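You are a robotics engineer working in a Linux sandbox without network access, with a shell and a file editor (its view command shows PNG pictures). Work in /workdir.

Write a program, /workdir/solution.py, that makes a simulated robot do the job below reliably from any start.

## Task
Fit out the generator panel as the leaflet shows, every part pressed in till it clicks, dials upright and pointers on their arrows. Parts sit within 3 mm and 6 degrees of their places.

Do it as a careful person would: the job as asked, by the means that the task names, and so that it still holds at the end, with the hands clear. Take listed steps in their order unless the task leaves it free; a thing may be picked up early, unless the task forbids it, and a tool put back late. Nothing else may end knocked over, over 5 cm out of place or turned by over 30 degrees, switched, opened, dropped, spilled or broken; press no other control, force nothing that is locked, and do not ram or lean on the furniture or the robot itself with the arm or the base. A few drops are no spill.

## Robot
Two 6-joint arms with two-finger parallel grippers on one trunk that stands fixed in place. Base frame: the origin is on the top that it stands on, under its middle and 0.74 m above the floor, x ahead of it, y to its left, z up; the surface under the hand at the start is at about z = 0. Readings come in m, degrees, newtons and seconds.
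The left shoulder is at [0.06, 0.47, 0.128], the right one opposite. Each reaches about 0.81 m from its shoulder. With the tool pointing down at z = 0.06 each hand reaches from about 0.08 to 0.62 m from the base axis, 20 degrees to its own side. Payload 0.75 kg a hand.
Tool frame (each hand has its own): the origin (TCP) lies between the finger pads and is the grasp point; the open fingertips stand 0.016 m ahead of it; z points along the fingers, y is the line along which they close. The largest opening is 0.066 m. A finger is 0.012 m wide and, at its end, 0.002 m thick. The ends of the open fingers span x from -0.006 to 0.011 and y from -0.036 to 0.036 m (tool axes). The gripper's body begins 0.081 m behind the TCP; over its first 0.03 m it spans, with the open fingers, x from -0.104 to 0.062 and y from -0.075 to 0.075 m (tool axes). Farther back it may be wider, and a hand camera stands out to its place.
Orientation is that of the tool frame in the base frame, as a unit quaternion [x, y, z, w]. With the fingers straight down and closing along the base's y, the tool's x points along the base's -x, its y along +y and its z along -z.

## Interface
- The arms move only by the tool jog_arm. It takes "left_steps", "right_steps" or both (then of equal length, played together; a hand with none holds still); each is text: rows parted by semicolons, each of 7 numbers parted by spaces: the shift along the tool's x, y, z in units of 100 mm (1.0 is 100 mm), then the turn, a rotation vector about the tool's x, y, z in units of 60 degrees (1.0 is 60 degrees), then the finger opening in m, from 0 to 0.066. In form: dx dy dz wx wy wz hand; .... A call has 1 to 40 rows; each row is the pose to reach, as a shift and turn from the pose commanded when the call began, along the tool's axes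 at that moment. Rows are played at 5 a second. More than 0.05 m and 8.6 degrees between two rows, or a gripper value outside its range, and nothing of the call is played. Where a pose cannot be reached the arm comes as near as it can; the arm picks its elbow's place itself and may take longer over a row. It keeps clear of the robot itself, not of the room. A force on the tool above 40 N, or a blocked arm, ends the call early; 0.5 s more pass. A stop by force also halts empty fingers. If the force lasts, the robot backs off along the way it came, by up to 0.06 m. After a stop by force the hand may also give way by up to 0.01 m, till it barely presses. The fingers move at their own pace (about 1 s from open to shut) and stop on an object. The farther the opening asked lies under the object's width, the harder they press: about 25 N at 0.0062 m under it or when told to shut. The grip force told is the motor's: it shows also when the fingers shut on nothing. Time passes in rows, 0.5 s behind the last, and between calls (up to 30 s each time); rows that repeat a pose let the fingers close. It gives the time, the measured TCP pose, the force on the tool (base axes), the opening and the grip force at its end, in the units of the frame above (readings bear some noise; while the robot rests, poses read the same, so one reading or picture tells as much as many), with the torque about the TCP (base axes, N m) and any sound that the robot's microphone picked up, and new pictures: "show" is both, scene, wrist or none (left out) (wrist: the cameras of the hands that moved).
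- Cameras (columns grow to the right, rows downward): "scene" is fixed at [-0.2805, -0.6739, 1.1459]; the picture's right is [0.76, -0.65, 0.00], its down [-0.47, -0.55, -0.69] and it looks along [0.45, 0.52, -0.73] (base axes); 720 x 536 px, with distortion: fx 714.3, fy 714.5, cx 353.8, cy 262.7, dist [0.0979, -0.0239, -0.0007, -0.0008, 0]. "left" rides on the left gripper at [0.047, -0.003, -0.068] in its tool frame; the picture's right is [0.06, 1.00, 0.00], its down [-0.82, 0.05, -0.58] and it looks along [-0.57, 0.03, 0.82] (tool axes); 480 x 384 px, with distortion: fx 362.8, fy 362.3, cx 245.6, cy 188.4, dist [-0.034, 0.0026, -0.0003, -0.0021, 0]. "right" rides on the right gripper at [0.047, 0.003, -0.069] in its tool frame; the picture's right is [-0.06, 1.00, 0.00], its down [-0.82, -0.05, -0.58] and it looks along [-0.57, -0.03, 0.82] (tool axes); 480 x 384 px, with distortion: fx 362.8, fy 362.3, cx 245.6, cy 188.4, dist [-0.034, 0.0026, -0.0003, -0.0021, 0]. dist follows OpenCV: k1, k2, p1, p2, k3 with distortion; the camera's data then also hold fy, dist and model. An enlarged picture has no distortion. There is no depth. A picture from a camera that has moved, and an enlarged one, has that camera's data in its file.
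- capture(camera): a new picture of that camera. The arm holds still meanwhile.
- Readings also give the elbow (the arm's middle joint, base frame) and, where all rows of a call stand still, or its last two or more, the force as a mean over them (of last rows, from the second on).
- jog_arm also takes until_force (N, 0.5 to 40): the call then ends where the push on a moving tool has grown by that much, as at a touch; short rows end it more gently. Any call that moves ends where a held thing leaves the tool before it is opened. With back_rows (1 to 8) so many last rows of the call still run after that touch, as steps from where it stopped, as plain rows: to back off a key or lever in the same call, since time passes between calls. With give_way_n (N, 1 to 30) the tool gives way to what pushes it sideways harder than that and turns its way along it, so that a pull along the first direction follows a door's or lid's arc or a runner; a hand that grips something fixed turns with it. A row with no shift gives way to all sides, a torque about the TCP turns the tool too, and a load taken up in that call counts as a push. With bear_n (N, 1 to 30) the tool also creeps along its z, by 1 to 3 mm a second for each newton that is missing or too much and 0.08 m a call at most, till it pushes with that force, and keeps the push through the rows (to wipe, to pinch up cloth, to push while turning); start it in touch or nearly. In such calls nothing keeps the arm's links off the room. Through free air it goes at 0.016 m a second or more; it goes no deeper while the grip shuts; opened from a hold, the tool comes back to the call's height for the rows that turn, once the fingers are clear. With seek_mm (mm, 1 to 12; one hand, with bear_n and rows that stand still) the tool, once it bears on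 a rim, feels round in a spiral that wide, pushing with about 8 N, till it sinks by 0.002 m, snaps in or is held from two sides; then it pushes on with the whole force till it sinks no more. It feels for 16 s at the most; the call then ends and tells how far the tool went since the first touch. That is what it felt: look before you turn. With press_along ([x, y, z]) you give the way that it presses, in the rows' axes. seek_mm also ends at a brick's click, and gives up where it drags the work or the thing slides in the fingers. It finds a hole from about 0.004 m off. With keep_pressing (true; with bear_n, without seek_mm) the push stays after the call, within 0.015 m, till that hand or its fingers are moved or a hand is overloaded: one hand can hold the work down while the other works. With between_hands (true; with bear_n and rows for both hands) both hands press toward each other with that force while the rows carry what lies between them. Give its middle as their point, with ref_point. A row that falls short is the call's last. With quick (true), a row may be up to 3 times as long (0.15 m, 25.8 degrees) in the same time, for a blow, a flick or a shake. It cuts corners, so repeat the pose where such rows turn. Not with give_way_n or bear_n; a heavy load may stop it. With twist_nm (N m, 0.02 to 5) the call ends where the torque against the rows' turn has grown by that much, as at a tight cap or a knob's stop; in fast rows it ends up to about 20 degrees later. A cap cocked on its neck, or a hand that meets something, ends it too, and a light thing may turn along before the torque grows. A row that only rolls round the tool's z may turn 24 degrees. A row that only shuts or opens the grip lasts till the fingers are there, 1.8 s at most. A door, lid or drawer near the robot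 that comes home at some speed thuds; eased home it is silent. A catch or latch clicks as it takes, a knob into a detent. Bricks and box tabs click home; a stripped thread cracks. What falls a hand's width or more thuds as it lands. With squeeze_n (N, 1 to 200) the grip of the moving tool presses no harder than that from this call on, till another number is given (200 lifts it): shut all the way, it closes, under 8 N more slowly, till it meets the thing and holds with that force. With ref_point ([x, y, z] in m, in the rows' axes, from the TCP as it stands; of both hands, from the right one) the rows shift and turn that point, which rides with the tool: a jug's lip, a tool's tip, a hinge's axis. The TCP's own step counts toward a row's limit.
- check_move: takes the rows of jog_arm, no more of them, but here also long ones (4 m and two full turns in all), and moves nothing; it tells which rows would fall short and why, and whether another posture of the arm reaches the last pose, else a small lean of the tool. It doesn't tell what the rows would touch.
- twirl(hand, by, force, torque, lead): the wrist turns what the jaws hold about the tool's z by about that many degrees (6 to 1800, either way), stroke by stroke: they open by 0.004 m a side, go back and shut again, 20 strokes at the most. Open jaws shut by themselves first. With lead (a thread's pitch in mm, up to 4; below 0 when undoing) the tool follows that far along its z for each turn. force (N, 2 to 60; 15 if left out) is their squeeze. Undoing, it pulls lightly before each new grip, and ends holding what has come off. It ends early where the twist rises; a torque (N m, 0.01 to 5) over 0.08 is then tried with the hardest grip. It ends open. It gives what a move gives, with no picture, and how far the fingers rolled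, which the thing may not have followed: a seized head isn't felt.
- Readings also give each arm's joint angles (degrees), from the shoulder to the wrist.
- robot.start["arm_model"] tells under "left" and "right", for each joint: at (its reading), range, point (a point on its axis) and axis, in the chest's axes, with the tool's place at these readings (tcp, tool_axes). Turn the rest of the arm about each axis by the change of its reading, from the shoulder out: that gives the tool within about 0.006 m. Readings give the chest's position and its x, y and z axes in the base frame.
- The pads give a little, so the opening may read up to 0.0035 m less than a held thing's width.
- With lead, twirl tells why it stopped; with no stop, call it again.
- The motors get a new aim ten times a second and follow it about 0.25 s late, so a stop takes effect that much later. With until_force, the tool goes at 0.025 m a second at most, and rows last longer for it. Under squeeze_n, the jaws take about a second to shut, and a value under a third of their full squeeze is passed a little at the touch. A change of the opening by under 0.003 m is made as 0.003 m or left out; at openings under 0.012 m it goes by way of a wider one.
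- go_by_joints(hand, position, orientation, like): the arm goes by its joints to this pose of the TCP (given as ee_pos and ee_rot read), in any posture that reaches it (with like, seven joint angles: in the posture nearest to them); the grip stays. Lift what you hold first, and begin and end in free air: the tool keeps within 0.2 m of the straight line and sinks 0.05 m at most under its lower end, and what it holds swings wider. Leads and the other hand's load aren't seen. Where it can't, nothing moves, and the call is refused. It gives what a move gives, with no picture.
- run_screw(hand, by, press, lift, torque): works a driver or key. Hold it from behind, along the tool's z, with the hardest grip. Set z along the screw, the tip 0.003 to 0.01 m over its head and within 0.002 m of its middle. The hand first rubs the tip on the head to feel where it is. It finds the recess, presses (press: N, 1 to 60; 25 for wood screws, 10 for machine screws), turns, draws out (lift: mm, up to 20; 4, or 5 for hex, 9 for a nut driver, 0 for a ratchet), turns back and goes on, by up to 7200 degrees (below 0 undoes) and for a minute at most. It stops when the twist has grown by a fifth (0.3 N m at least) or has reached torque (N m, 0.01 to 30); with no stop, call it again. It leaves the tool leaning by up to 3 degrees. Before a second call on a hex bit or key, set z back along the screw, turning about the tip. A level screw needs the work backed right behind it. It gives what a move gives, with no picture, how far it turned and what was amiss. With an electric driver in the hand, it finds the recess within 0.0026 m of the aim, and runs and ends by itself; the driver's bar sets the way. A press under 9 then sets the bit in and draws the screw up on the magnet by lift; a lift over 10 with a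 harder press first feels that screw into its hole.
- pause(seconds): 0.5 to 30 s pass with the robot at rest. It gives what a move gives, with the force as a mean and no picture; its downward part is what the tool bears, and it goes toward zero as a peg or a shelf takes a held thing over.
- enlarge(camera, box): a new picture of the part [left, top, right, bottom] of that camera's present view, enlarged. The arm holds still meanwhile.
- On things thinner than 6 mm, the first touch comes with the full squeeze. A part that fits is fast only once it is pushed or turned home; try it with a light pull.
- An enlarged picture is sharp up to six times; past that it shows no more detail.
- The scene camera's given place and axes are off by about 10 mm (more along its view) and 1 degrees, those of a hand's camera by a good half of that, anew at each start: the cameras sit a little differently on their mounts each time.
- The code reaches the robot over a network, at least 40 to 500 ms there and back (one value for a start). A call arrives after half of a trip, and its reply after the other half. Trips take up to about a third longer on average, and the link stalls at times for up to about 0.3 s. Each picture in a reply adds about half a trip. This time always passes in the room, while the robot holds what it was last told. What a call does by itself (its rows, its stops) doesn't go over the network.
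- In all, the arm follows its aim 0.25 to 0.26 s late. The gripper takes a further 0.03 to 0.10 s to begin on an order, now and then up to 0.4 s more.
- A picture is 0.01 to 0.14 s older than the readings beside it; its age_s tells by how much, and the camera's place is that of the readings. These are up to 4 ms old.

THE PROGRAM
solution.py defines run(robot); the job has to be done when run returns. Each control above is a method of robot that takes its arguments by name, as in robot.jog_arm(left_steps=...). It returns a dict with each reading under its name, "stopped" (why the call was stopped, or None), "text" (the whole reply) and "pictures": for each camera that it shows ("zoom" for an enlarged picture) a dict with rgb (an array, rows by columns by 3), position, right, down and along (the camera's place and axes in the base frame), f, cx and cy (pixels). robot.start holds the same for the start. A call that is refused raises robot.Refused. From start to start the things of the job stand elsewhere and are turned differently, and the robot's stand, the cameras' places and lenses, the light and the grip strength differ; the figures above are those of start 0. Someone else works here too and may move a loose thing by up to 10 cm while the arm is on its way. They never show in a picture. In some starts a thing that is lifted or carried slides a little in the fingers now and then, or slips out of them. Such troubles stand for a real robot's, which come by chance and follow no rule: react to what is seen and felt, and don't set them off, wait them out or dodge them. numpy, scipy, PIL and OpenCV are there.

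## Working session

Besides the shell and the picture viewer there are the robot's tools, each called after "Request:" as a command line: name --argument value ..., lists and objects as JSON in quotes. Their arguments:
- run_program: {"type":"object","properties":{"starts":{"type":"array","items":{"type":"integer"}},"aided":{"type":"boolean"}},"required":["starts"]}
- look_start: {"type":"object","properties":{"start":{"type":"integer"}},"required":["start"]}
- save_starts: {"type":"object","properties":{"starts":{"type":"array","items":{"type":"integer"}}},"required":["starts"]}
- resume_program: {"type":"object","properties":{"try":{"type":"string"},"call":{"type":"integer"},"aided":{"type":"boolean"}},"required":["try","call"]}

Start 0 reads:
time_s: 0.0
left_ee_pos: [0.2777, 0.3888, 0.28]
left_ee_rot: [0.0, 1.0, 0.002, -0.003]
left_ft_force: [1.0, -0.1, -0.2]
left_moment: [0.02, 0.05, 0.0]
left_opening: 0.0661
left_gripper_force: 0.1
left_joint angles: [20.5, -22.8, 0.0, 102.8, 0.0, 100.4, 20.4]
left_elbow: [0.002, 0.4921, 0.4279]
right_ee_pos: [0.3959, -0.47, 0.2045]
right_ee_rot: [-0.002, 1.0, -0.001, -0.005]
right_ft_force: [-0.3, 0.2, 0.7]
right_moment: [0.03, 0.02, 0.01]
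right_opening: 0.0661
right_gripper_force: 0.1
right_joint angles: [0.1, -3.9, 0.0, 99.1, -0.1, 85.4, -0.2]
right_elbow: [0.0989, -0.47, 0.4308]
chest position: [-0.0001, 0.0002, 0.1281]
chest axes: [[1.0, 0.0, 0.0], [0.0, 1.0, 0.0], [0.0, 0.0, 1.0]]
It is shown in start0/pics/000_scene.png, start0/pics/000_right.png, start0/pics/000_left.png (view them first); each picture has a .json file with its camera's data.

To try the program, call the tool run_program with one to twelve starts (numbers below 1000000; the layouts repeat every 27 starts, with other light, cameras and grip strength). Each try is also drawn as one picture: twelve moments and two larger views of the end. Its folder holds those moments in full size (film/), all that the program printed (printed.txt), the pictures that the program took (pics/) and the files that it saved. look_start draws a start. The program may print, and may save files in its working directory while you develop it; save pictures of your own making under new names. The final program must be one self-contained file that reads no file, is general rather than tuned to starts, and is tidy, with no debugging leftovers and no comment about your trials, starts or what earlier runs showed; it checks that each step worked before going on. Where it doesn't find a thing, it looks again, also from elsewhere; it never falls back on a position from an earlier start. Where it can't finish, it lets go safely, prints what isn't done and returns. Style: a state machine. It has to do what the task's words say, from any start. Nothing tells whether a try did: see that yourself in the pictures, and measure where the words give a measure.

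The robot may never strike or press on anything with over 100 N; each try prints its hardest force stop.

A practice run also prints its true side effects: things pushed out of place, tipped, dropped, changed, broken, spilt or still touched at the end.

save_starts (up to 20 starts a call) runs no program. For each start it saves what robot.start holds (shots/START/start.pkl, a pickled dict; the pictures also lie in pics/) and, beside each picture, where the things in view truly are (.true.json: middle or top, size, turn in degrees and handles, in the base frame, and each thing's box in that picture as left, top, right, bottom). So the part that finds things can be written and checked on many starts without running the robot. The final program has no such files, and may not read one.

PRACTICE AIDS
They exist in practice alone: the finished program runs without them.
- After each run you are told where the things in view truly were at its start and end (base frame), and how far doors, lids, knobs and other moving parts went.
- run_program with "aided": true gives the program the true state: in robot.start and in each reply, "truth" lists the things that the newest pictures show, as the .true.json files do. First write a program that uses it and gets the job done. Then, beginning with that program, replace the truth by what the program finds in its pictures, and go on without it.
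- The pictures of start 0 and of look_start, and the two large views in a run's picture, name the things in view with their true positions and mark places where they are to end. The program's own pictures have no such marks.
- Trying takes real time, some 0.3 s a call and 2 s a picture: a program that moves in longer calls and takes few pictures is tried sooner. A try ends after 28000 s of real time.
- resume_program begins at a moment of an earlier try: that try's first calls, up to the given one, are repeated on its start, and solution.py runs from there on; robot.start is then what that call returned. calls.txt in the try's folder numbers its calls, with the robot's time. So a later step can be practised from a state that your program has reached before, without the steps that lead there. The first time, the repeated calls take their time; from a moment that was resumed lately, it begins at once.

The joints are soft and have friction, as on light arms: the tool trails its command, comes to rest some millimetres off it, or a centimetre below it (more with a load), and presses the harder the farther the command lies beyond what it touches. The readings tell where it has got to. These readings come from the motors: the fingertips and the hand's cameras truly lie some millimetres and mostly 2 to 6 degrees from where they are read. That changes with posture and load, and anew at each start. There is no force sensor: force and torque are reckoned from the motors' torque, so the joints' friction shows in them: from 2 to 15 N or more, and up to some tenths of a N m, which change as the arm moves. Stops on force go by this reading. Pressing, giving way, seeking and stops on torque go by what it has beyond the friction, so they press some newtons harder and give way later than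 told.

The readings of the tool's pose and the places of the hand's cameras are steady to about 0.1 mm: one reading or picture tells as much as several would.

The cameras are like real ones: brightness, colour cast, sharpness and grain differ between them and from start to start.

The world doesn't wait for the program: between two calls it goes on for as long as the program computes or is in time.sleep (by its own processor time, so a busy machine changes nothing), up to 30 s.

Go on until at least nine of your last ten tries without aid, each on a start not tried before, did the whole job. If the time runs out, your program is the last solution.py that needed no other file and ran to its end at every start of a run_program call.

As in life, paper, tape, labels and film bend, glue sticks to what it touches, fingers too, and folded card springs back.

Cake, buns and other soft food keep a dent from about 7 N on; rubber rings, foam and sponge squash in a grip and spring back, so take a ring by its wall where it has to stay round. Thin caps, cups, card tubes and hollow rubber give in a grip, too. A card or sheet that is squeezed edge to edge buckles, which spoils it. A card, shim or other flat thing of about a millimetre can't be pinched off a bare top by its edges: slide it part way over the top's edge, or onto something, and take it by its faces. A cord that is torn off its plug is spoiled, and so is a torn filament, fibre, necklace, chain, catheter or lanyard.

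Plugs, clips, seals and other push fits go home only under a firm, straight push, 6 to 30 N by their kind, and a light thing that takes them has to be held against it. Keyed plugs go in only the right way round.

```bash
cd /workdir; ls -laR . | head -50; cat start0/pics/*.json; nproc; free -g; python3 -c "import cv2, numpy, scipy; print(cv2.__version__, numpy.__version__, scipy.__version__)"
```

```text
.:
total 16
drwxr-xr-x  4 agent agent 4096 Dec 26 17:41 .
drwxr-xr-x 22 root  root  4096 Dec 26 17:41 ..
drwxr-xr-x  2 agent agent 4096 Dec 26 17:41 pics
drwxr-xr-x  3 agent agent 4096 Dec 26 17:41 start0

./pics:
total 8
drwxr-xr-x 2 agent agent 4096 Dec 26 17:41 .
drwxr-xr-x 4 agent agent 4096 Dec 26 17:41 ..

./start0:
total 12
drwxr-xr-x 3 agent agent 4096 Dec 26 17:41 .
drwxr-xr-x 4 agent agent 4096 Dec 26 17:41 ..
drwxr-xr-x 2 agent agent 4096 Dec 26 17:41 pics

./start0/pics:
total 1032
drwxr-xr-x 2 agent agent   4096 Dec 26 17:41 .
drwxr-xr-x 3 agent agent   4096 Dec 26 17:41 ..
-rw-r--r-- 1 agent agent    276 Jan  1  1970 000_left.json
-rw-r--r-- 1 agent agent 268891 Jan  1  1970 000_left.png
-rw-r--r-- 1 agent agent    280 Jan  1  1970 000_right.json
-rw-r--r-- 1 agent agent 246383 Jan  1  1970 000_right.png
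-rw-r--r-- 1 agent agent    279 Jan  1  1970 000_scene.json
-rw-r--r-- 1 agent agent 512311 Jan  1  1970 000_scene.png
{"position": [0.2314, 0.3859, 0.3487], "right": [-0.0595, 0.9982, 0.0032], "down": [0.8206, 0.0471, 0.5696], "along": [0.5684, 0.0365, -0.822], "f": 362.8, "cx": 245.6, "cy": 188.4, "fy": 362.3, "dist": [-0.034, 0.0026, -0.0003, -0.0021, 0], "model": "radial", "age_s": 0.124}{"position": [0.3498, -0.4674, 0.2739], "right": [0.0561, 0.9984, -0.0035], "down": [0.8231, -0.0443, 0.5661], "along": [0.5651, -0.0346, -0.8242], "f": 362.8, "cx": 245.6, "cy": 188.4, "fy": 362.3, "dist": [-0.034, 0.0026, -0.0003, -0.0021, 0], "model": "radial", "age_s": 0.128}{"position": [-0.2805, -0.6739, 1.1459], "right": [0.7573, -0.6531, 0.0], "down": [-0.4742, -0.5499, -0.6876], "along": [0.449, 0.5207, -0.7261], "f": 714.3, "cx": 353.8, "cy": 262.7, "fy": 714.5, "dist": [0.0979, -0.0239, -0.0007, -0.0008, 0], "model": "radial", "age_s": 0.097}2
               total        used        free      shared  buff/cache   available
Mem:               3           0           3           0           0           3
Swap:              0           0           0
4.12.0 2.3.5 1.16.1
```

View /workdir/start0/pics/000_scene.png

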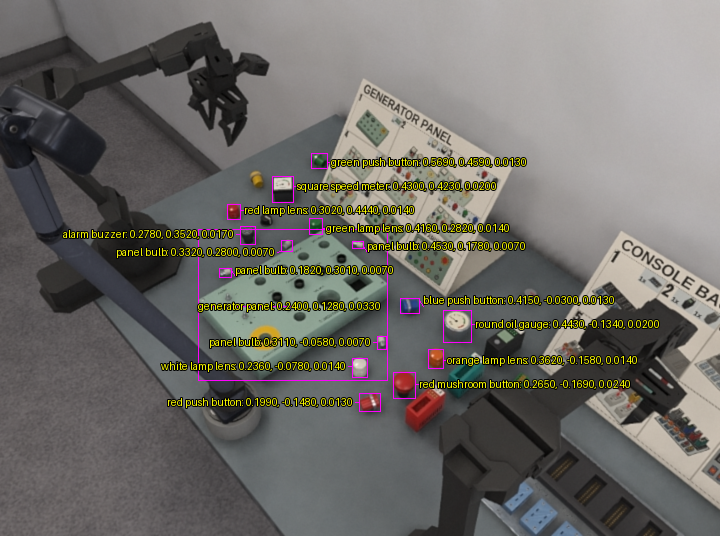

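View /workdir/start0/pics/000_right.png

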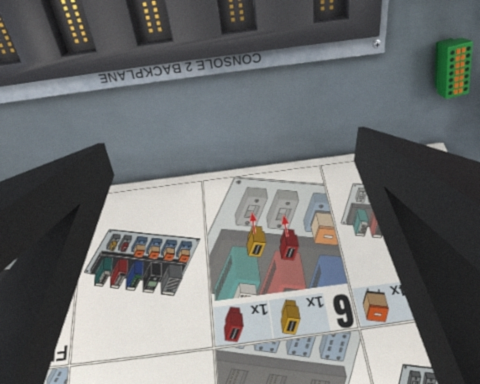

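View /workdir/start0/pics/000_left.png

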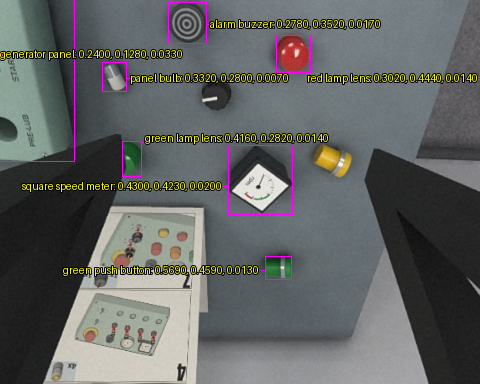

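Request:
save_starts --starts '[0,1,2,3,4,5,6,7,8,9,10,11,12,13]'

```text
shots/0: start.pkl, pics/000_scene.true.json, pics/000_right.true.json, pics/000_left.true.json
shots/1: start.pkl, pics/000_scene.true.json, pics/000_right.true.json, pics/000_left.true.json
shots/2: start.pkl, pics/000_scene.true.json, pics/000_right.true.json, pics/000_left.true.json
shots/3: start.pkl, pics/000_scene.true.json, pics/000_right.true.json, pics/000_left.true.json
shots/4: start.pkl, pics/000_scene.true.json, pics/000_right.true.json, pics/000_left.true.json
shots/5: start.pkl, pics/000_scene.true.json, pics/000_right.true.json, pics/000_left.true.json
shots/6: start.pkl, pics/000_scene.true.json, pics/000_right.true.json, pics/000_left.true.json
shots/7: start.pkl, pics/000_scene.true.json, pics/000_right.true.json, pics/000_left.true.json
shots/8: start.pkl, pics/000_scene.true.json, pics/000_right.true.json, pics/000_left.true.json
shots/9: start.pkl, pics/000_scene.true.json, pics/000_right.true.json, pics/000_left.true.json
shots/10: start.pkl, pics/000_scene.true.json, pics/000_right.true.json, pics/000_left.true.json
shots/11: start.pkl, pics/000_scene.true.json, pics/000_right.true.json, pics/000_left.true.json
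shots/12: start.pkl, pics/000_scene.true.json, pics/000_right.true.json, pics/000_left.true.json
shots/13: start.pkl, pics/000_scene.true.json, pics/000_right.true.json, pics/000_left.true.json
```

Request:
look_start --start 1

```text
time_s: 0.0
left_ee_pos: [0.3136, 0.2783, 0.3113]
left_ee_rot: [0.0, 1.0, 0.003, -0.003]
left_ft_force: [0.3, 0.2, 0.3]
left_moment: [0.02, -0.01, -0.01]
left_opening: 0.0661
left_gripper_force: 0.0
left_joint angles: [37.2, -5.5, 0.0, 80.2, 0.0, 105.9, 37.1]
left_elbow: [0.084, 0.4519, 0.4319]
right_ee_pos: [0.29, -0.0115, 0.2319]
right_ee_rot: [-0.001, 1.0, -0.006, -0.002]
right_ft_force: [0.3, 0.7, 1.6]
right_moment: [-0.04, 0.02, 0.01]
right_opening: 0.0661
right_gripper_force: 0.1
right_joint angles: [63.4, 39.5, 0.0, 29.0, 0.0, 112.4, 63.3]
right_elbow: [0.1661, -0.2577, 0.322]
chest position: [-0.0, -0.0, 0.1279]
chest axes: [[1.0, 0.0004, 0.0], [-0.0004, 1.0, 0.0], [0.0, 0.0, 1.0]]
pictures: runs/002_start1/pics/000_scene.png, runs/002_start1/pics/000_right.png, runs/002_start1/pics/000_left.png
```

```bash
cd /workdir; cat shots/0/pics/000_scene.true.json; echo; python3 -c "
import pickle
s=pickle.load(open('shots/0/start.pkl','rb'))
for k,v in s.items():
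    if k=='pictures':
        for c,p in v.items(): print(c,{a:(b if a!='rgb' else b.shape) for a,b in p.items()})
    else: print(k,v)
"; ls shots/0/pics
```

```text
{"time_s": 0.0, "things": [{"name": "generator panel", "centre": [0.24, 0.128, 0.033], "size": [0.32, 0.21, 0.066], "yaw": 179.0, "tilt": 0, "foot_top_z": [0.0, 0.066], "box": [198, 229, 387, 380]}, {"name": "square speed meter", "centre": [0.43, 0.423, 0.02], "size": [0.048, 0.048, 0.039], "yaw": -36.0, "tilt": 0, "foot_top_z": [0.0, 0.039], "box": [272, 176, 293, 202]}, {"name": "round oil gauge", "centre": [0.443, -0.134, 0.02], "size": [0.052, 0.052, 0.039], "yaw": -105.0, "tilt": 0, "foot_top_z": [0.0, 0.039], "box": [443, 310, 471, 342]}, {"name": "alarm buzzer", "centre": [0.278, 0.352, 0.017], "size": [0.03, 0.03, 0.033], "yaw": 99.0, "tilt": 0, "foot_top_z": [0.0, 0.033], "box": [240, 226, 255, 244]}, {"name": "red mushroom button", "centre": [0.265, -0.169, 0.024], "size": [0.04, 0.04, 0.048], "yaw": 39.0, "tilt": 0, "foot_top_z": [0.0, 0.048], "box": [393, 372, 415, 398]}, {"name": "panel bulb", "centre": [0.182, 0.301, 0.007], "size": [0.013, 0.013, 0.024], "yaw": 164.0, "tilt": 90, "foot_top_z": [0.0, 0.013], "box": [219, 268, 231, 277]}, {"name": "panel bulb", "centre": [0.311, -0.058, 0.007], "size": [0.013, 0.013, 0.024], "yaw": -119.0, "tilt": 90, "foot_top_z": [0.0, 0.013], "box": [377, 336, 386, 349]}, {"name": "panel bulb", "centre": [0.453, 0.178, 0.007], "size": [0.013, 0.013, 0.024], "yaw": 123.0, "tilt": 90, "foot_top_z": [0.0, 0.013], "box": [352, 241, 363, 248]}, {"name": "panel bulb", "centre": [0.332, 0.28, 0.007], "size": [0.013, 0.013, 0.024], "yaw": -160.0, "tilt": 90, "foot_top_z": [0.0, 0.013], "box": [281, 240, 292, 251]}, {"name": "white lamp lens", "centre": [0.236, -0.078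, 0.014], "size": [0.028, 0.028, 0.029], "yaw": 117.0, "tilt": 0, "foot_top_z": [0.0, 0.029], "box": [352, 358, 367, 377]}, {"name": "green lamp lens", "centre": [0.416, 0.282, 0.014], "size": [0.028, 0.028, 0.029], "yaw": 5.0, "tilt": 0, "foot_top_z": [0.0, 0.029], "box": [309, 218, 322, 234]}, {"name": "orange lamp lens", "centre": [0.362, -0.158, 0.014], "size": [0.028, 0.028, 0.029], "yaw": 8.0, "tilt": 0, "foot_top_z": [0.0, 0.029], "box": [428, 349, 443, 368]}, {"name": "red lamp lens", "centre": [0.302, 0.444, 0.014], "size": [0.028, 0.028, 0.029], "yaw": -50.0, "tilt": 0, "foot_top_z": [0.0, 0.029], "box": [227, 204, 240, 219]}, {"name": "blue push button", "centre": [0.415, -0.03, 0.013], "size": [0.027, 0.027, 0.033], "yaw": -25.0, "tilt": 83, "foot_top_z": [-0.003, 0.028], "box": [400, 298, 419, 313]}, {"name": "green push button", "centre": [0.569, 0.459, 0.013], "size": [0.027, 0.027, 0.033], "yaw": -81.0, "tilt": 83, "foot_top_z": [-0.003, 0.028], "box": [311, 153, 327, 168]}, {"name": "red push button", "centre": [0.199, -0.148, 0.013], "size": [0.027, 0.027, 0.033], "yaw": 158.0, "tilt": 83, "foot_top_z": [-0.003, 0.028], "box": [359, 393, 380, 411]}]}
stopped None
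text time_s: 0.0
left_ee_pos: [0.2777, 0.3888, 0.28]
left_ee_rot: [0.0, 1.0, 0.002, -0.003]
left_ft_force: [1.0, -0.1, -0.2]
left_moment: [0.02, 0.05, 0.0]
left_opening: 0.0661
left_gripper_force: 0.1
left_joint angles: [20.5, -22.8, 0.0, 102.8, 0.0, 100.4, 20.4]
left_elbow: [0.002, 0.4921, 0.4279]
right_ee_pos: [0.3959, -0.47, 0.2045]
right_ee_rot: [-0.002, 1.0, -0.001, -0.005]
right_ft_force: [-0.3, 0.2, 0.7]
right_moment: [0.03, 0.02, 0.01]
right_opening: 0.0661
right_gripper_force: 0.1
right_joint angles: [0.1, -3.9, 0.0, 99.1, -0.1, 85.4, -0.2]
right_elbow: [0.0989, -0.47, 0.4308]
chest position: [-0.0001, 0.0002, 0.1281]
chest axes: [[1.0, 0.0, 0.0], [0.0, 1.0, 0.0], [0.0, 0.0, 1.0]]
time_s 0.0
left_ee_pos [0.2777, 0.3888, 0.28]
left_ee_rot [0.0, 1.0, 0.002, -0.003]
left_ft_force [1.0, -0.1, -0.2]
left_moment [0.02, 0.05, 0.0]
left_opening 0.0661
left_gripper_force 0.1
left_joint angles [20.5, -22.8, 0.0, 102.8, 0.0, 100.4, 20.4]
left_elbow [0.002, 0.4921, 0.4279]
right_ee_pos [0.3959, -0.47, 0.2045]
right_ee_rot [-0.002, 1.0, -0.001, -0.005]
right_ft_force [-0.3, 0.2, 0.7]
right_moment [0.03, 0.02, 0.01]
right_opening 0.0661
right_gripper_force 0.1
right_joint angles [0.1, -3.9, 0.0, 99.1, -0.1, 85.4, -0.2]
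right_elbow [0.0989, -0.47, 0.4308]
chest position [-0.0001, 0.0002, 0.1281]
chest axes [[1.0, 0.0, 0.0], [0.0, 1.0, 0.0], [0.0, 0.0, 1.0]]
scene {'position': array([-0.2805, -0.6739,  1.1459]), 'right': array([ 0.7573, -0.6531,  0.    ]), 'down': array([-0.4742, -0.5499, -0.6876]), 'along': array([ 0.449 ,  0.5207, -0.7261]), 'f': 714.3, 'cx': 353.8, 'cy': 262.7, 'fy': 714.5, 'dist': array([ 0.0979, -0.0239, -0.0007, -0.0008,  0.    ]), 'model': 'radial', 'age_s': 0.097, 'rgb': (536, 720, 3)}
right {'position': array([ 0.3498, -0.4674,  0.2739]), 'right': array([ 0.0561,  0.9984, -0.0035]), 'down': array([ 0.8231, -0.0443,  0.5661]), 'along': array([ 0.5651, -0.0346, -0.8242]), 'f': 362.8, 'cx': 245.6, 'cy': 188.4, 'fy': 362.3, 'dist': array([-0.034 ,  0.0026, -0.0003, -0.0021,  0.    ]), 'model': 'radial', 'age_s': 0.128, 'rgb': (384, 480, 3)}
left {'position': array([0.2314, 0.3859, 0.3487]), 'right': array([-0.0595,  0.9982,  0.0032]), 'down': array([0.8206, 0.0471, 0.5696]), 'along': array([ 0.5684,  0.0365, -0.822 ]), 'f': 362.8, 'cx': 245.6, 'cy': 188.4, 'fy': 362.3, 'dist': array([-0.034 ,  0.0026, -0.0003, -0.0021,  0.    ]), 'model': 'radial', 'age_s': 0.124, 'rgb': (384, 480, 3)}
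arm_model {'left': {'at': [20.48, -22.83, 0.0, 102.84, -0.02, 100.44, 20.43], 'range': [[-175.0, 175.0], [-104.0, 70.0], [0.0, 0.0], [2.0, 178.0], [-175.0, 175.0], [-105.0, 126.0], [-175.0, 175.0]], 'point': [[0.06, 0.47, -0.048], [0.06, 0.47, 0.0], [0.06, 0.47, 0.0], [0.0024, 0.4915, 0.2996], [0.1869, 0.4226, 0.3344], [0.2791, 0.3882, 0.3517], [0.2784, 0.3885, 0.247]], 'axis': [[0.0, 0.0, -1.0], [0.3499, 0.9368, 0.0], [0.0, 0.0, 0.0], [0.3499, 0.9368, 0.0], [-0.9226, 0.3446, -0.1736], [0.3498, 0.9368, 0.0003], [0.0071, -0.003, 1.0]], 'slides': [False, False, False, False, False, False, False], 'tcp': [0.2778, 0.3888, 0.152], 'tool_axes': [[-1.0, 0.0, 0.0063], [0.0, 1.0, 0.003], [-0.0063, 0.003, -1.0]]}, 'right': {'at': [0.09, -3.86, 0.0, 99.1, -0.14, 85.41, -0.17], 'range': [[-175.0, 175.0], [-104.0, 70.0], [0.0, 0.0], [2.0, 178.0], [-175.0, 175.0], [-105.0, 126.0], [-175.0, 175.0]], 'point': [[0.06, -0.47, -0.048], [0.06, -0.47, 0.0], [0.06, -0.47, 0.0], [0.0992, -0.4699, 0.3034], [0.2984, -0.4696, 0.2851], [0.398, -0.4695, 0.276], [0.3968, -0.4697, 0.1712]], 'axis': [[0.0, 0.0, 1.0], [-0.0016, 1.0, 0.0], [0.0, 0.0, 0.0], [-0.0016, 1.0, 0.0], [0.9958, 0.0016, -0.0913], [-0.0019, 1.0, -0.0025], [-0.0113, -0.0025, -0.9999]], 'slides': [False, False, False, False, False, False, False], 'tcp': [0.3958, -0.47, 0.0762], 'tool_axes': [[-0.9999, -0.004, 0.0105], [-0.0041, 1.0, -0.0025], [-0.0105, -0.0025, -0.9999]]}}
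000_left.json
000_left.png
000_left.true.json
000_right.json
000_right.png
000_right.true.json
000_scene.json
000_scene.png
000_scene.true.json
```

View /workdir/runs/002_start1/pics/000_scene.png

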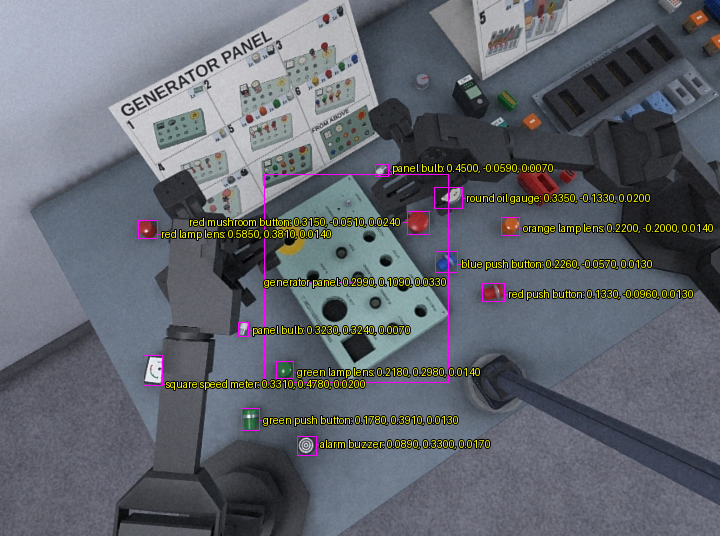

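Request:
save_starts --starts '[14,15,16,17,18,19,20,21,22,23,24,25,26]'

```text
shots/14: start.pkl, pics/000_scene.true.json, pics/000_right.true.json, pics/000_left.true.json
shots/15: start.pkl, pics/000_scene.true.json, pics/000_right.true.json, pics/000_left.true.json
shots/16: start.pkl, pics/000_scene.true.json, pics/000_right.true.json, pics/000_left.true.json
shots/17: start.pkl, pics/000_scene.true.json, pics/000_right.true.json, pics/000_left.true.json
shots/18: start.pkl, pics/000_scene.true.json, pics/000_right.true.json, pics/000_left.true.json
shots/19: start.pkl, pics/000_scene.true.json, pics/000_right.true.json, pics/000_left.true.json
shots/20: start.pkl, pics/000_scene.true.json, pics/000_right.true.json, pics/000_left.true.json
shots/21: start.pkl, pics/000_scene.true.json, pics/000_right.true.json, pics/000_left.true.json
shots/22: start.pkl, pics/000_scene.true.json, pics/000_right.true.json, pics/000_left.true.json
shots/23: start.pkl, pics/000_scene.true.json, pics/000_right.true.json, pics/000_left.true.json
shots/24: start.pkl, pics/000_scene.true.json, pics/000_right.true.json, pics/000_left.true.json
shots/25: start.pkl, pics/000_scene.true.json, pics/000_right.true.json, pics/000_left.true.json
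shots/26: start.pkl, pics/000_scene.true.json, pics/000_right.true.json, pics/000_left.true.json
```

```bash
cd /workdir; mkdir -p dev v; cat > dev/sheet.py <<'E'
import pickle,cv2,numpy as np,json,sys
def load(i): return pickle.load(open(f'/workdir/shots/{i}/start.pkl','rb'))
for k in range(0,27,6):
    ims=[]
    for i in range(k,min(k+6,27)):
        im=load(i)['pictures']['scene']['rgb'][:,:,::-1].copy()
        cv2.putText(im,str(i),(10,30),0,1,(0,255,255),2); ims.append(im)
    while len(ims)<6: ims.append(np.zeros_like(ims[0]))
    cv2.imwrite(f'/workdir/v/sheet{k}.jpg',np.vstack([np.hstack(ims[:3]),np.hstack(ims[3:])]))
for i in range(27):
    s=load(i); t=json.load(open(f'/workdir/shots/{i}/pics/000_scene.true.json'))['things']
    p=[x for x in t if 'panel' in x['name'] and 'bulb' not in x['name']]
    print(i,s['pictures']['scene']['position'],[(x['centre'],x['yaw'],x['size']) for x in p],len(t), s['left_ee_pos'],s['right_ee_pos'])
E
python3 dev/sheet.py
```

```text
0 [-0.2805 -0.6739  1.1459] [([0.24, 0.128, 0.033], 179.0, [0.32, 0.21, 0.066])] 16 [0.2777, 0.3888, 0.28] [0.3959, -0.47, 0.2045]
1 [0.0633 0.2363 1.0745] [([0.299, 0.109, 0.033], 1.0, [0.32, 0.21, 0.066])] 16 [0.3136, 0.2783, 0.3113] [0.29, -0.0115, 0.2319]
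2 [0.0117 0.0341 1.1718] [([0.249, 0.115, 0.033], -11.0, [0.32, 0.21, 0.066])] 16 [0.3096, 0.4325, 0.3085] [0.3957, -0.4698, 0.2041]
3 [0.0512 0.157  1.0948] [([0.32, 0.11, 0.033], -90.0, [0.32, 0.21, 0.066])] 16 [0.3037, 0.4186, 0.2848] [0.2898, -0.001, 0.2298]
4 [-0.0302  0.1715  1.0802] [([0.32, 0.11, 0.033], -90.0, [0.32, 0.21, 0.066])] 16 [0.408, 0.4004, 0.2548] [0.2903, -0.0028, 0.2308]
5 [-0.2644  0.8037  1.055 ] [([0.32, 0.11, 0.033], -90.0, [0.32, 0.21, 0.066])] 16 [0.349, 0.2312, 0.2547] [0.2768, -0.0865, 0.2769]
6 [0.0035 0.1955 1.1687] [([0.319, 0.168, 0.033], -89.0, [0.32, 0.21, 0.066])] 16 [0.2724, 0.3184, 0.3643] [0.3959, -0.4703, 0.2048]
7 [-0.0904 -0.2886  1.4101] [([0.324, 0.148, 0.033], -85.0, [0.32, 0.21, 0.066])] 16 [0.3888, 0.3563, 0.2337] [0.2897, -0.0054, 0.2308]
8 [ 0.0167 -0.0712  1.1681] [([0.32, 0.16, 0.033], -90.0, [0.32, 0.21, 0.066])] 16 [0.2837, 0.3949, 0.3237] [0.3957, -0.4698, 0.2045]
9 [-0.0848  0.0766  1.0607] [([0.271, 0.116, 0.033], 180.0, [0.32, 0.21, 0.066])] 16 [0.3255, 0.3183, 0.2604] [0.3489, -0.0624, 0.2322]
10 [-0.018   0.4284  1.0887] [([0.261, 0.108, 0.033], -92.0, [0.32, 0.21, 0.066])] 16 [0.2952, 0.1963, 0.2806] [0.2887, -0.0283, 0.2311]
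11 [-0.2365 -1.0608  1.1863] [([0.296, 0.078, 0.033], 172.0, [0.32, 0.21, 0.066])] 16 [0.3706, 0.3334, 0.276] [0.2899, -0.0138, 0.2323]
12 [-0.0879 -0.6317  0.8405] [([0.328, 0.218, 0.033], -94.0, [0.32, 0.21, 0.066])] 16 [0.3281, 0.3573, 0.2937] [0.3955, -0.4697, 0.2042]
13 [-0.0835 -0.0712  1.2403] [([0.32, 0.21, 0.033], -90.0, [0.32, 0.21, 0.066])] 16 [0.3083, 0.3195, 0.3209] [0.396, -0.4702, 0.2048]
14 [0.0433 0.2591 1.0236] [([0.32, 0.11, 0.033], -90.0, [0.32, 0.21, 0.066])] 16 [0.3558, 0.2205, 0.2335] [0.3411, -0.0952, 0.2319]
15 [-0.1025 -0.0241  1.3596] [([0.32, 0.11, 0.033], -90.0, [0.32, 0.21, 0.066])] 16 [0.3227, 0.2667, 0.2762] [0.3398, -0.0985, 0.2322]
16 [-0.023  -0.222   1.1033] [([0.323, 0.106, 0.033], -90.0, [0.32, 0.21, 0.066])] 16 [0.3177, 0.3992, 0.304] [0.3961, -0.4693, 0.2047]
17 [-0.3736 -0.7337  1.0151] [([0.345, 0.084, 0.033], -85.0, [0.32, 0.21, 0.066])] 16 [0.2806, 0.2165, 0.3057] [0.2896, -0.0081, 0.2313]
18 [ 0.0752 -0.0595  1.1   ] [([0.313, 0.122, 0.033], -88.0, [0.32, 0.21, 0.066])] 16 [0.3393, 0.3528, 0.2707] [0.2903, -0.005, 0.2314]
19 [0.0314 0.0292 1.1831] [([0.278, 0.122, 0.033], -179.0, [0.32, 0.21, 0.066])] 16 [0.3381, 0.3927, 0.2594] [0.3959, -0.4699, 0.205]
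20 [0.043  0.336  1.0985] [([0.32, 0.11, 0.033], -90.0, [0.32, 0.21, 0.066])] 16 [0.2918, 0.2012, 0.2859] [0.282, -0.0671, 0.276]
21 [0.0463 0.4308 1.0987] [([0.347, 0.071, 0.033], -89.0, [0.32, 0.21, 0.066])] 16 [0.3329, 0.3342, 0.3054] [0.3523, -0.0412, 0.2311]
22 [-0.4226  0.8881  0.9069] [([0.288, 0.142, 0.033], -90.0, [0.32, 0.21, 0.066])] 16 [0.2789, 0.3125, 0.3502] [0.2884, -0.0294, 0.2312]
23 [0.0115 0.0357 1.0954] [([0.32, 0.11, 0.033], -90.0, [0.32, 0.21, 0.066])] 16 [0.412, 0.3818, 0.2635] [0.29, -0.0086, 0.2307]
24 [-0.3029 -0.5567  1.1769] [([0.267, 0.117, 0.033], -1.0, [0.32, 0.21, 0.066])] 16 [0.311, 0.2808, 0.3249] [0.3504, -0.0511, 0.2318]
25 [-0.3275  0.9505  1.0559] [([0.338, 0.062, 0.033], -91.0, [0.32, 0.21, 0.066])] 16 [0.3584, 0.2668, 0.2335] [0.2898, -0.0196, 0.2313]
26 [0.0092 0.0317 1.1576] [([0.32, 0.11, 0.033], -90.0, [0.32, 0.21, 0.066])] 16 [0.3013, 0.3808, 0.2778] [0.3959, -0.4699, 0.2044]
```

View /workdir/v/sheet0.jpg

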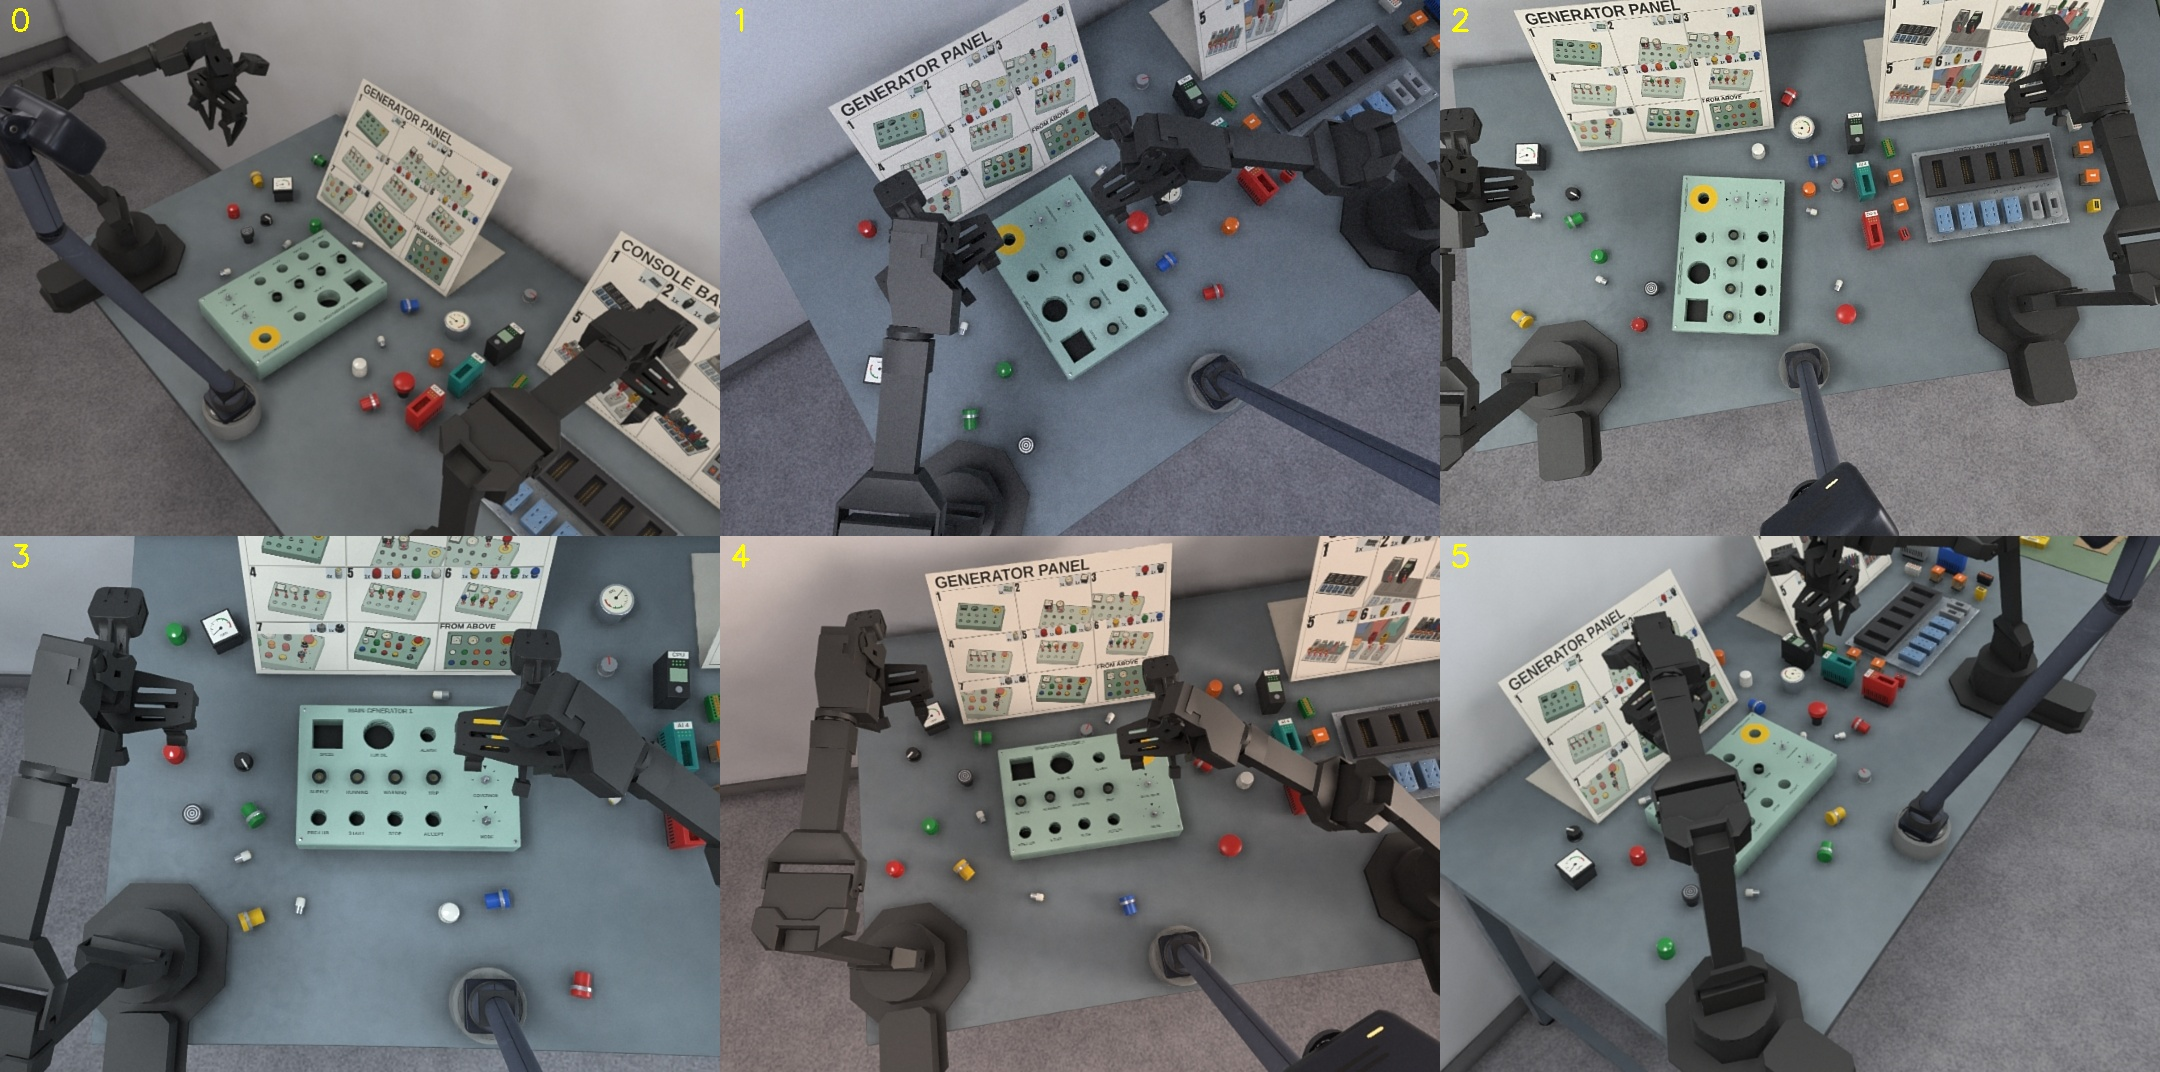

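View /workdir/v/sheet6.jpg

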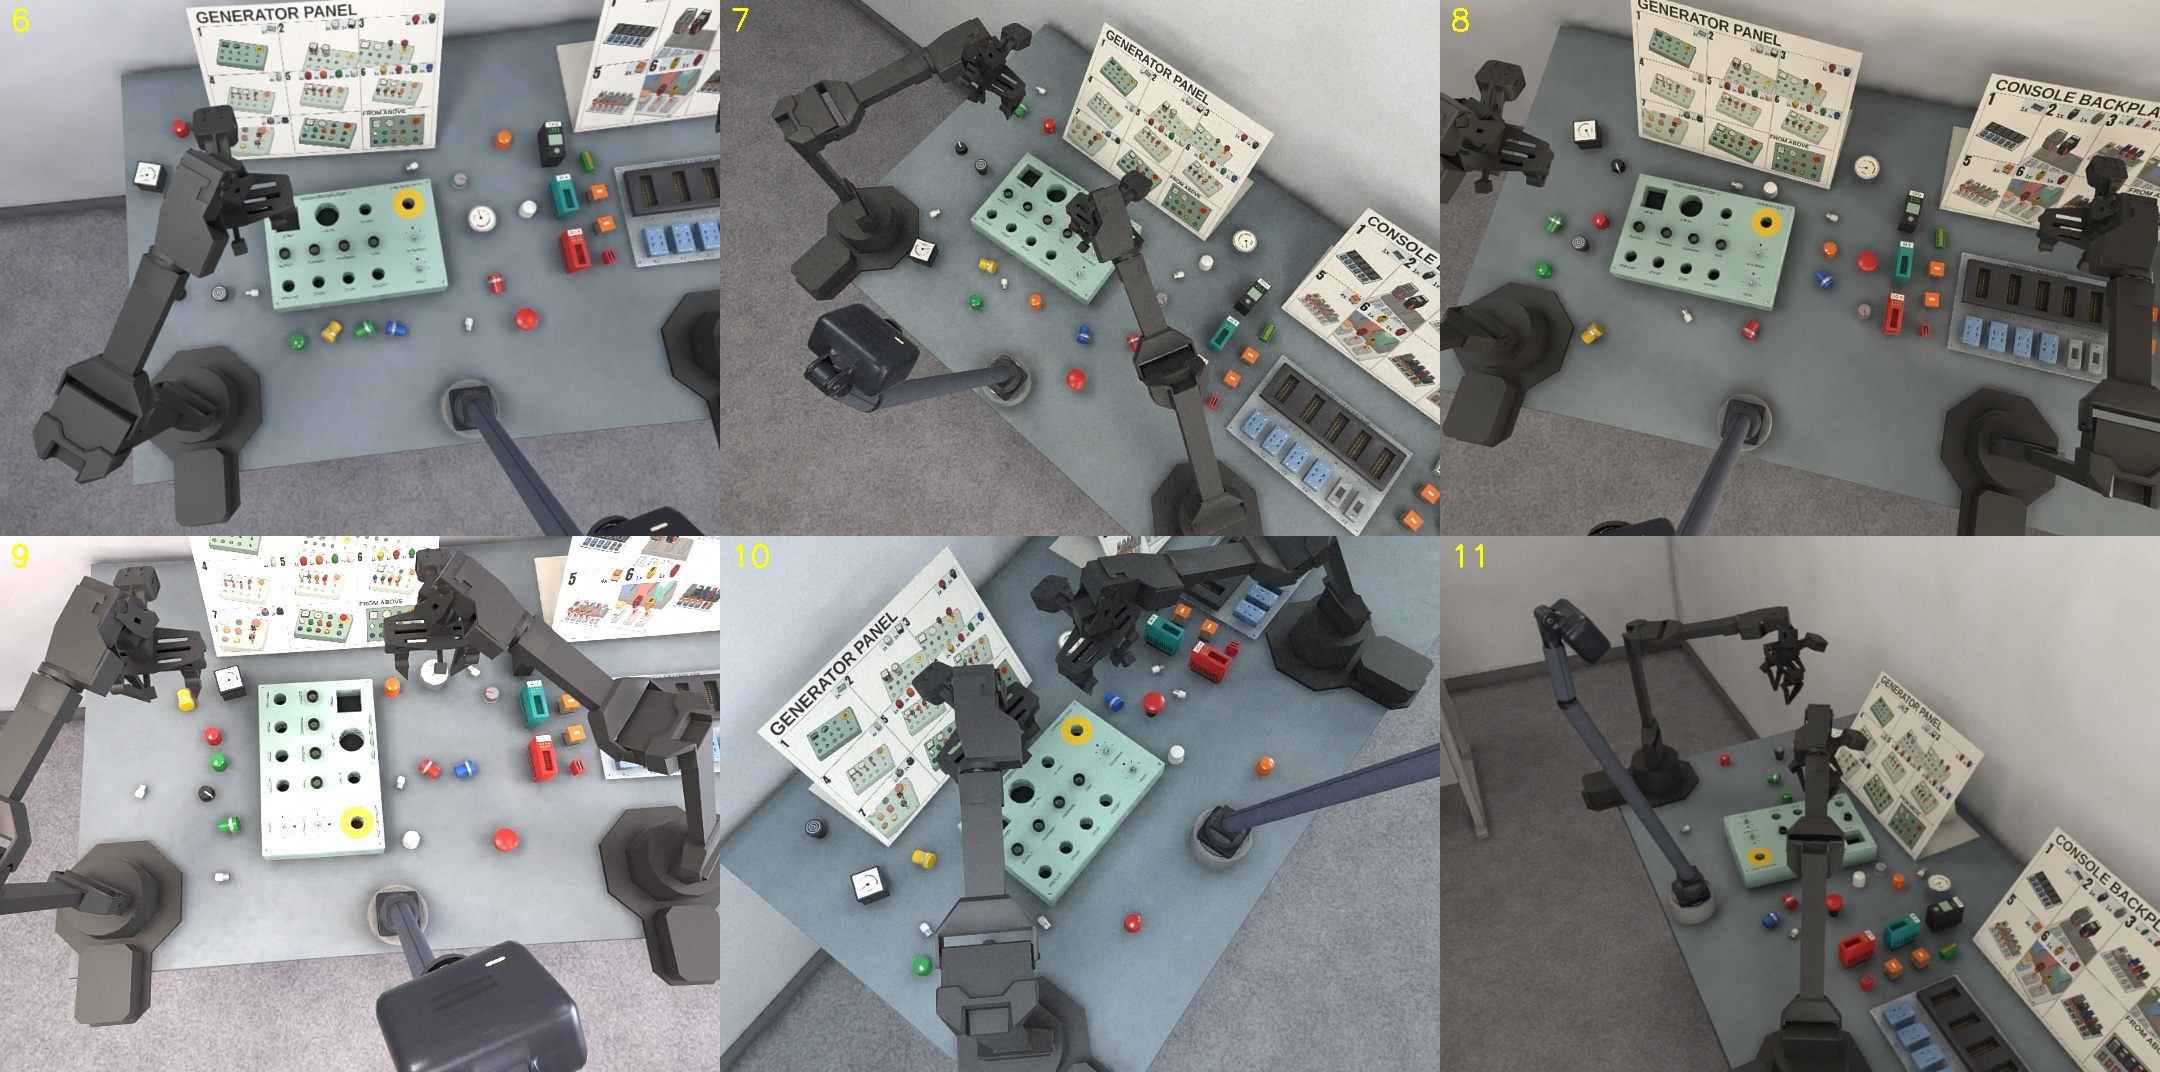

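```bash
cd /workdir; cat > solution.py <<'E'
import numpy as np
def run(robot):
    print(robot.start.get('truth'))
    for box in ([80,0,350,160],[90,25,180,92],[170,15,260,82],[240,0,335,70],[110,70,200,137],[180,60,270,127],[250,50,340,117],[120,100,200,160],[195,92,275,152],[260,85,340,145],[225,170,365,340]):
        r=robot.enlarge(camera='scene',box=box)
        print(r['text'])
        print({k:(v if k!='rgb' else v.shape) for k,v in r['pictures']['zoom'].items()})
E
```

```text
(no output)
```

Request:
run_program --starts '[2]' --aided true

```text
start 2: the program ran to its end; ended at 2 s after 11 calls; force stops 0; side effects: none; picture: runs/004_start2/film.png
truly, at the start (base frame, m): generator panel middle [0.249, 0.115, 0.033], turned -11.0 degrees; square speed meter middle [0.516, 0.499, 0.02], turned -96.0 degrees; round oil gauge middle [0.499, -0.071, 0.02], turned -116.0 degrees; alarm buzzer middle [0.203, 0.282, 0.017], turned 107.0 degrees; red mushroom button middle [0.093, -0.1, 0.024], turned -126.0 degrees; panel bulb middle [0.393, 0.505, 0.007], turned -96.0 degrees; panel bulb middle [0.323, -0.066, 0.007], turned 65.0 degrees; panel bulb middle [0.238, 0.386, 0.007], turned -126.0 degrees; panel bulb middle [0.157, -0.097, 0.007], turned 147.0 degrees; white lamp lens middle [0.47, 0.028, 0.014], turned 30.0 degrees; green lamp lens middle [0.288, 0.385, 0.014], turned -161.0 degrees; orange lamp lens middle [0.369, -0.067, 0.014], turned 18.0 degrees; red lamp lens middle [0.135, 0.318, 0.014], turned -166.0 degrees; blue push button middle [0.431, -0.095, 0.013], turned -83.0 degrees; green push button middle [0.372, 0.427, 0.013], turned -68.0 degrees; red push button middle [0.581, -0.054, 0.013], turned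 142.0 degrees
truly, at the end (base frame, m): generator panel middle [0.249, 0.115, 0.033], turned -11.0 degrees; square speed meter middle [0.516, 0.499, 0.02], turned -96.0 degrees; round oil gauge middle [0.499, -0.071, 0.02], turned -116.0 degrees; alarm buzzer middle [0.203, 0.282, 0.017], turned 107.0 degrees; red mushroom button middle [0.093, -0.1, 0.024], turned -126.0 degrees; panel bulb middle [0.393, 0.505, 0.007], turned -96.0 degrees; panel bulb middle [0.323, -0.066, 0.007], turned 65.0 degrees; panel bulb middle [0.238, 0.386, 0.007], turned -126.0 degrees; panel bulb middle [0.157, -0.097, 0.007], turned 147.0 degrees; white lamp lens middle [0.47, 0.028, 0.014], turned 30.0 degrees; green lamp lens middle [0.288, 0.385, 0.014], turned -161.0 degrees; orange lamp lens middle [0.369, -0.067, 0.014], turned 18.0 degrees; red lamp lens middle [0.135, 0.318, 0.014], turned -166.0 degrees; blue push button middle [0.431, -0.095, 0.013], turned -83.0 degrees; green push button middle [0.372, 0.427, 0.013], turned -68.0 degrees; red push button middle [0.581, -0.054, 0.013], turned 142.0 degrees
 'cx': 1468.1, 'cy': 1980.7, 'age_s': 0.058, 'rgb': (540, 720, 3)}
7.69 times; it has an f, cx and cy of its own
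{'position': array([0.0117, 0.0341, 1.1718]), 'right': array([-0.1478, -0.989 ,  0.    ]), 'down': array([-0.9762,  0.1459, -0.1606]), 'along': array([ 0.1588, -0.0237, -0.987 ]), 'f': 4374.6, 'cx': 860.9, 'cy': 1988.6, 'age_s': 0.049, 'rgb': (540, 720, 3)}
8.15 times; it has an f, cx and cy of its own
{'position': array([0.0117, 0.0341, 1.1718]), 'right': array([-0.1478, -0.989 ,  0.    ]), 'down': array([-0.9762,  0.1459, -0.1606]), 'along': array([ 0.1588, -0.0237, -0.987 ]), 'f': 4640.3, 'cx': 1947.8, 'cy': 1542.5, 'age_s': 0.069, 'rgb': (540, 720, 3)}
8.12 times; it has an f, cx and cy of its own
{'position': array([0.0117, 0.0341, 1.1718]), 'right': array([-0.1478, -0.989 ,  0.    ]), 'down': array([-0.9762,  0.1459, -0.1606]), 'along': array([ 0.1588, -0.0237, -0.987 ]), 'f': 4620.6, 'cx': 1390.2, 'cy': 1623.4, 'age_s': 0.069, 'rgb': (540, 720, 3)}
8.07 times; it has an f, cx and cy of its own
{'position': array([0.0117, 0.0341, 1.1718]), 'right': array([-0.1478, -0.989 ,  0.    ]), 'down': array([-0.9762,  0.1459, -0.1606]), 'along': array([ 0.1588, -0.0237, -0.987 ]), 'f': 4595.6, 'cx': 829.1, 'cy': 1699.2, 'age_s': 0.07, 'rgb': (540, 720, 3)}
9.07 times; it has an f, cx and cy of its own
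{'position': array([0.0117, 0.0341, 1.1718]), 'right': array([-0.1478, -0.989 ,  0.    ]), 'down': array([-0.9762,  0.1459, -0.1606]), 'along': array([ 0.1588, -0.0237, -0.987 ]), 'f': 5160.8, 'cx': 2086.5, 'cy': 1452.8, 'age_s': 0.07, 'rgb': (540, 720, 3)}
9.08 times; it has an f, cx and cy of its own
{'position': array([0.0117, 0.0341, 1.1718]), 'right': array([-0.1478, -0.989 ,  0.    ]), 'down': array([-0.9762,  0.1459, -0.1606]), 'along': array([ 0.1588, -0.0237, -0.987 ]), 'f': 5167.8, 'cx': 1426.0, 'cy': 1533.0, 'age_s': 0.091, 'rgb': (540, 720, 3)}
9.05 times; it has an f, cx and cy of its own
{'position': array([0.0117, 0.0341, 1.1718]), 'right': array([-0.1478, -0.989 ,  0.    ]), 'down': array([-0.9762,  0.1459, -0.1606]), 'along': array([ 0.1588, -0.0237, -0.987 ]), 'f': 5153.8, 'cx': 843.1, 'cy': 1595.5, 'age_s': 0.091, 'rgb': (540, 720, 3)}
3.18 times; it has an f, cx and cy of its own
{'position': array([0.0117, 0.0341, 1.1718]), 'right': array([-0.1478, -0.989 ,  0.    ]), 'down': array([-0.9762,  0.1459, -0.1606]), 'along': array([ 0.1588, -0.0237, -0.987 ]), 'f': 1812.5, 'cx': 546.1, 'cy': 294.1, 'age_s': 0.045, 'rgb': (540, 720, 3)}
```

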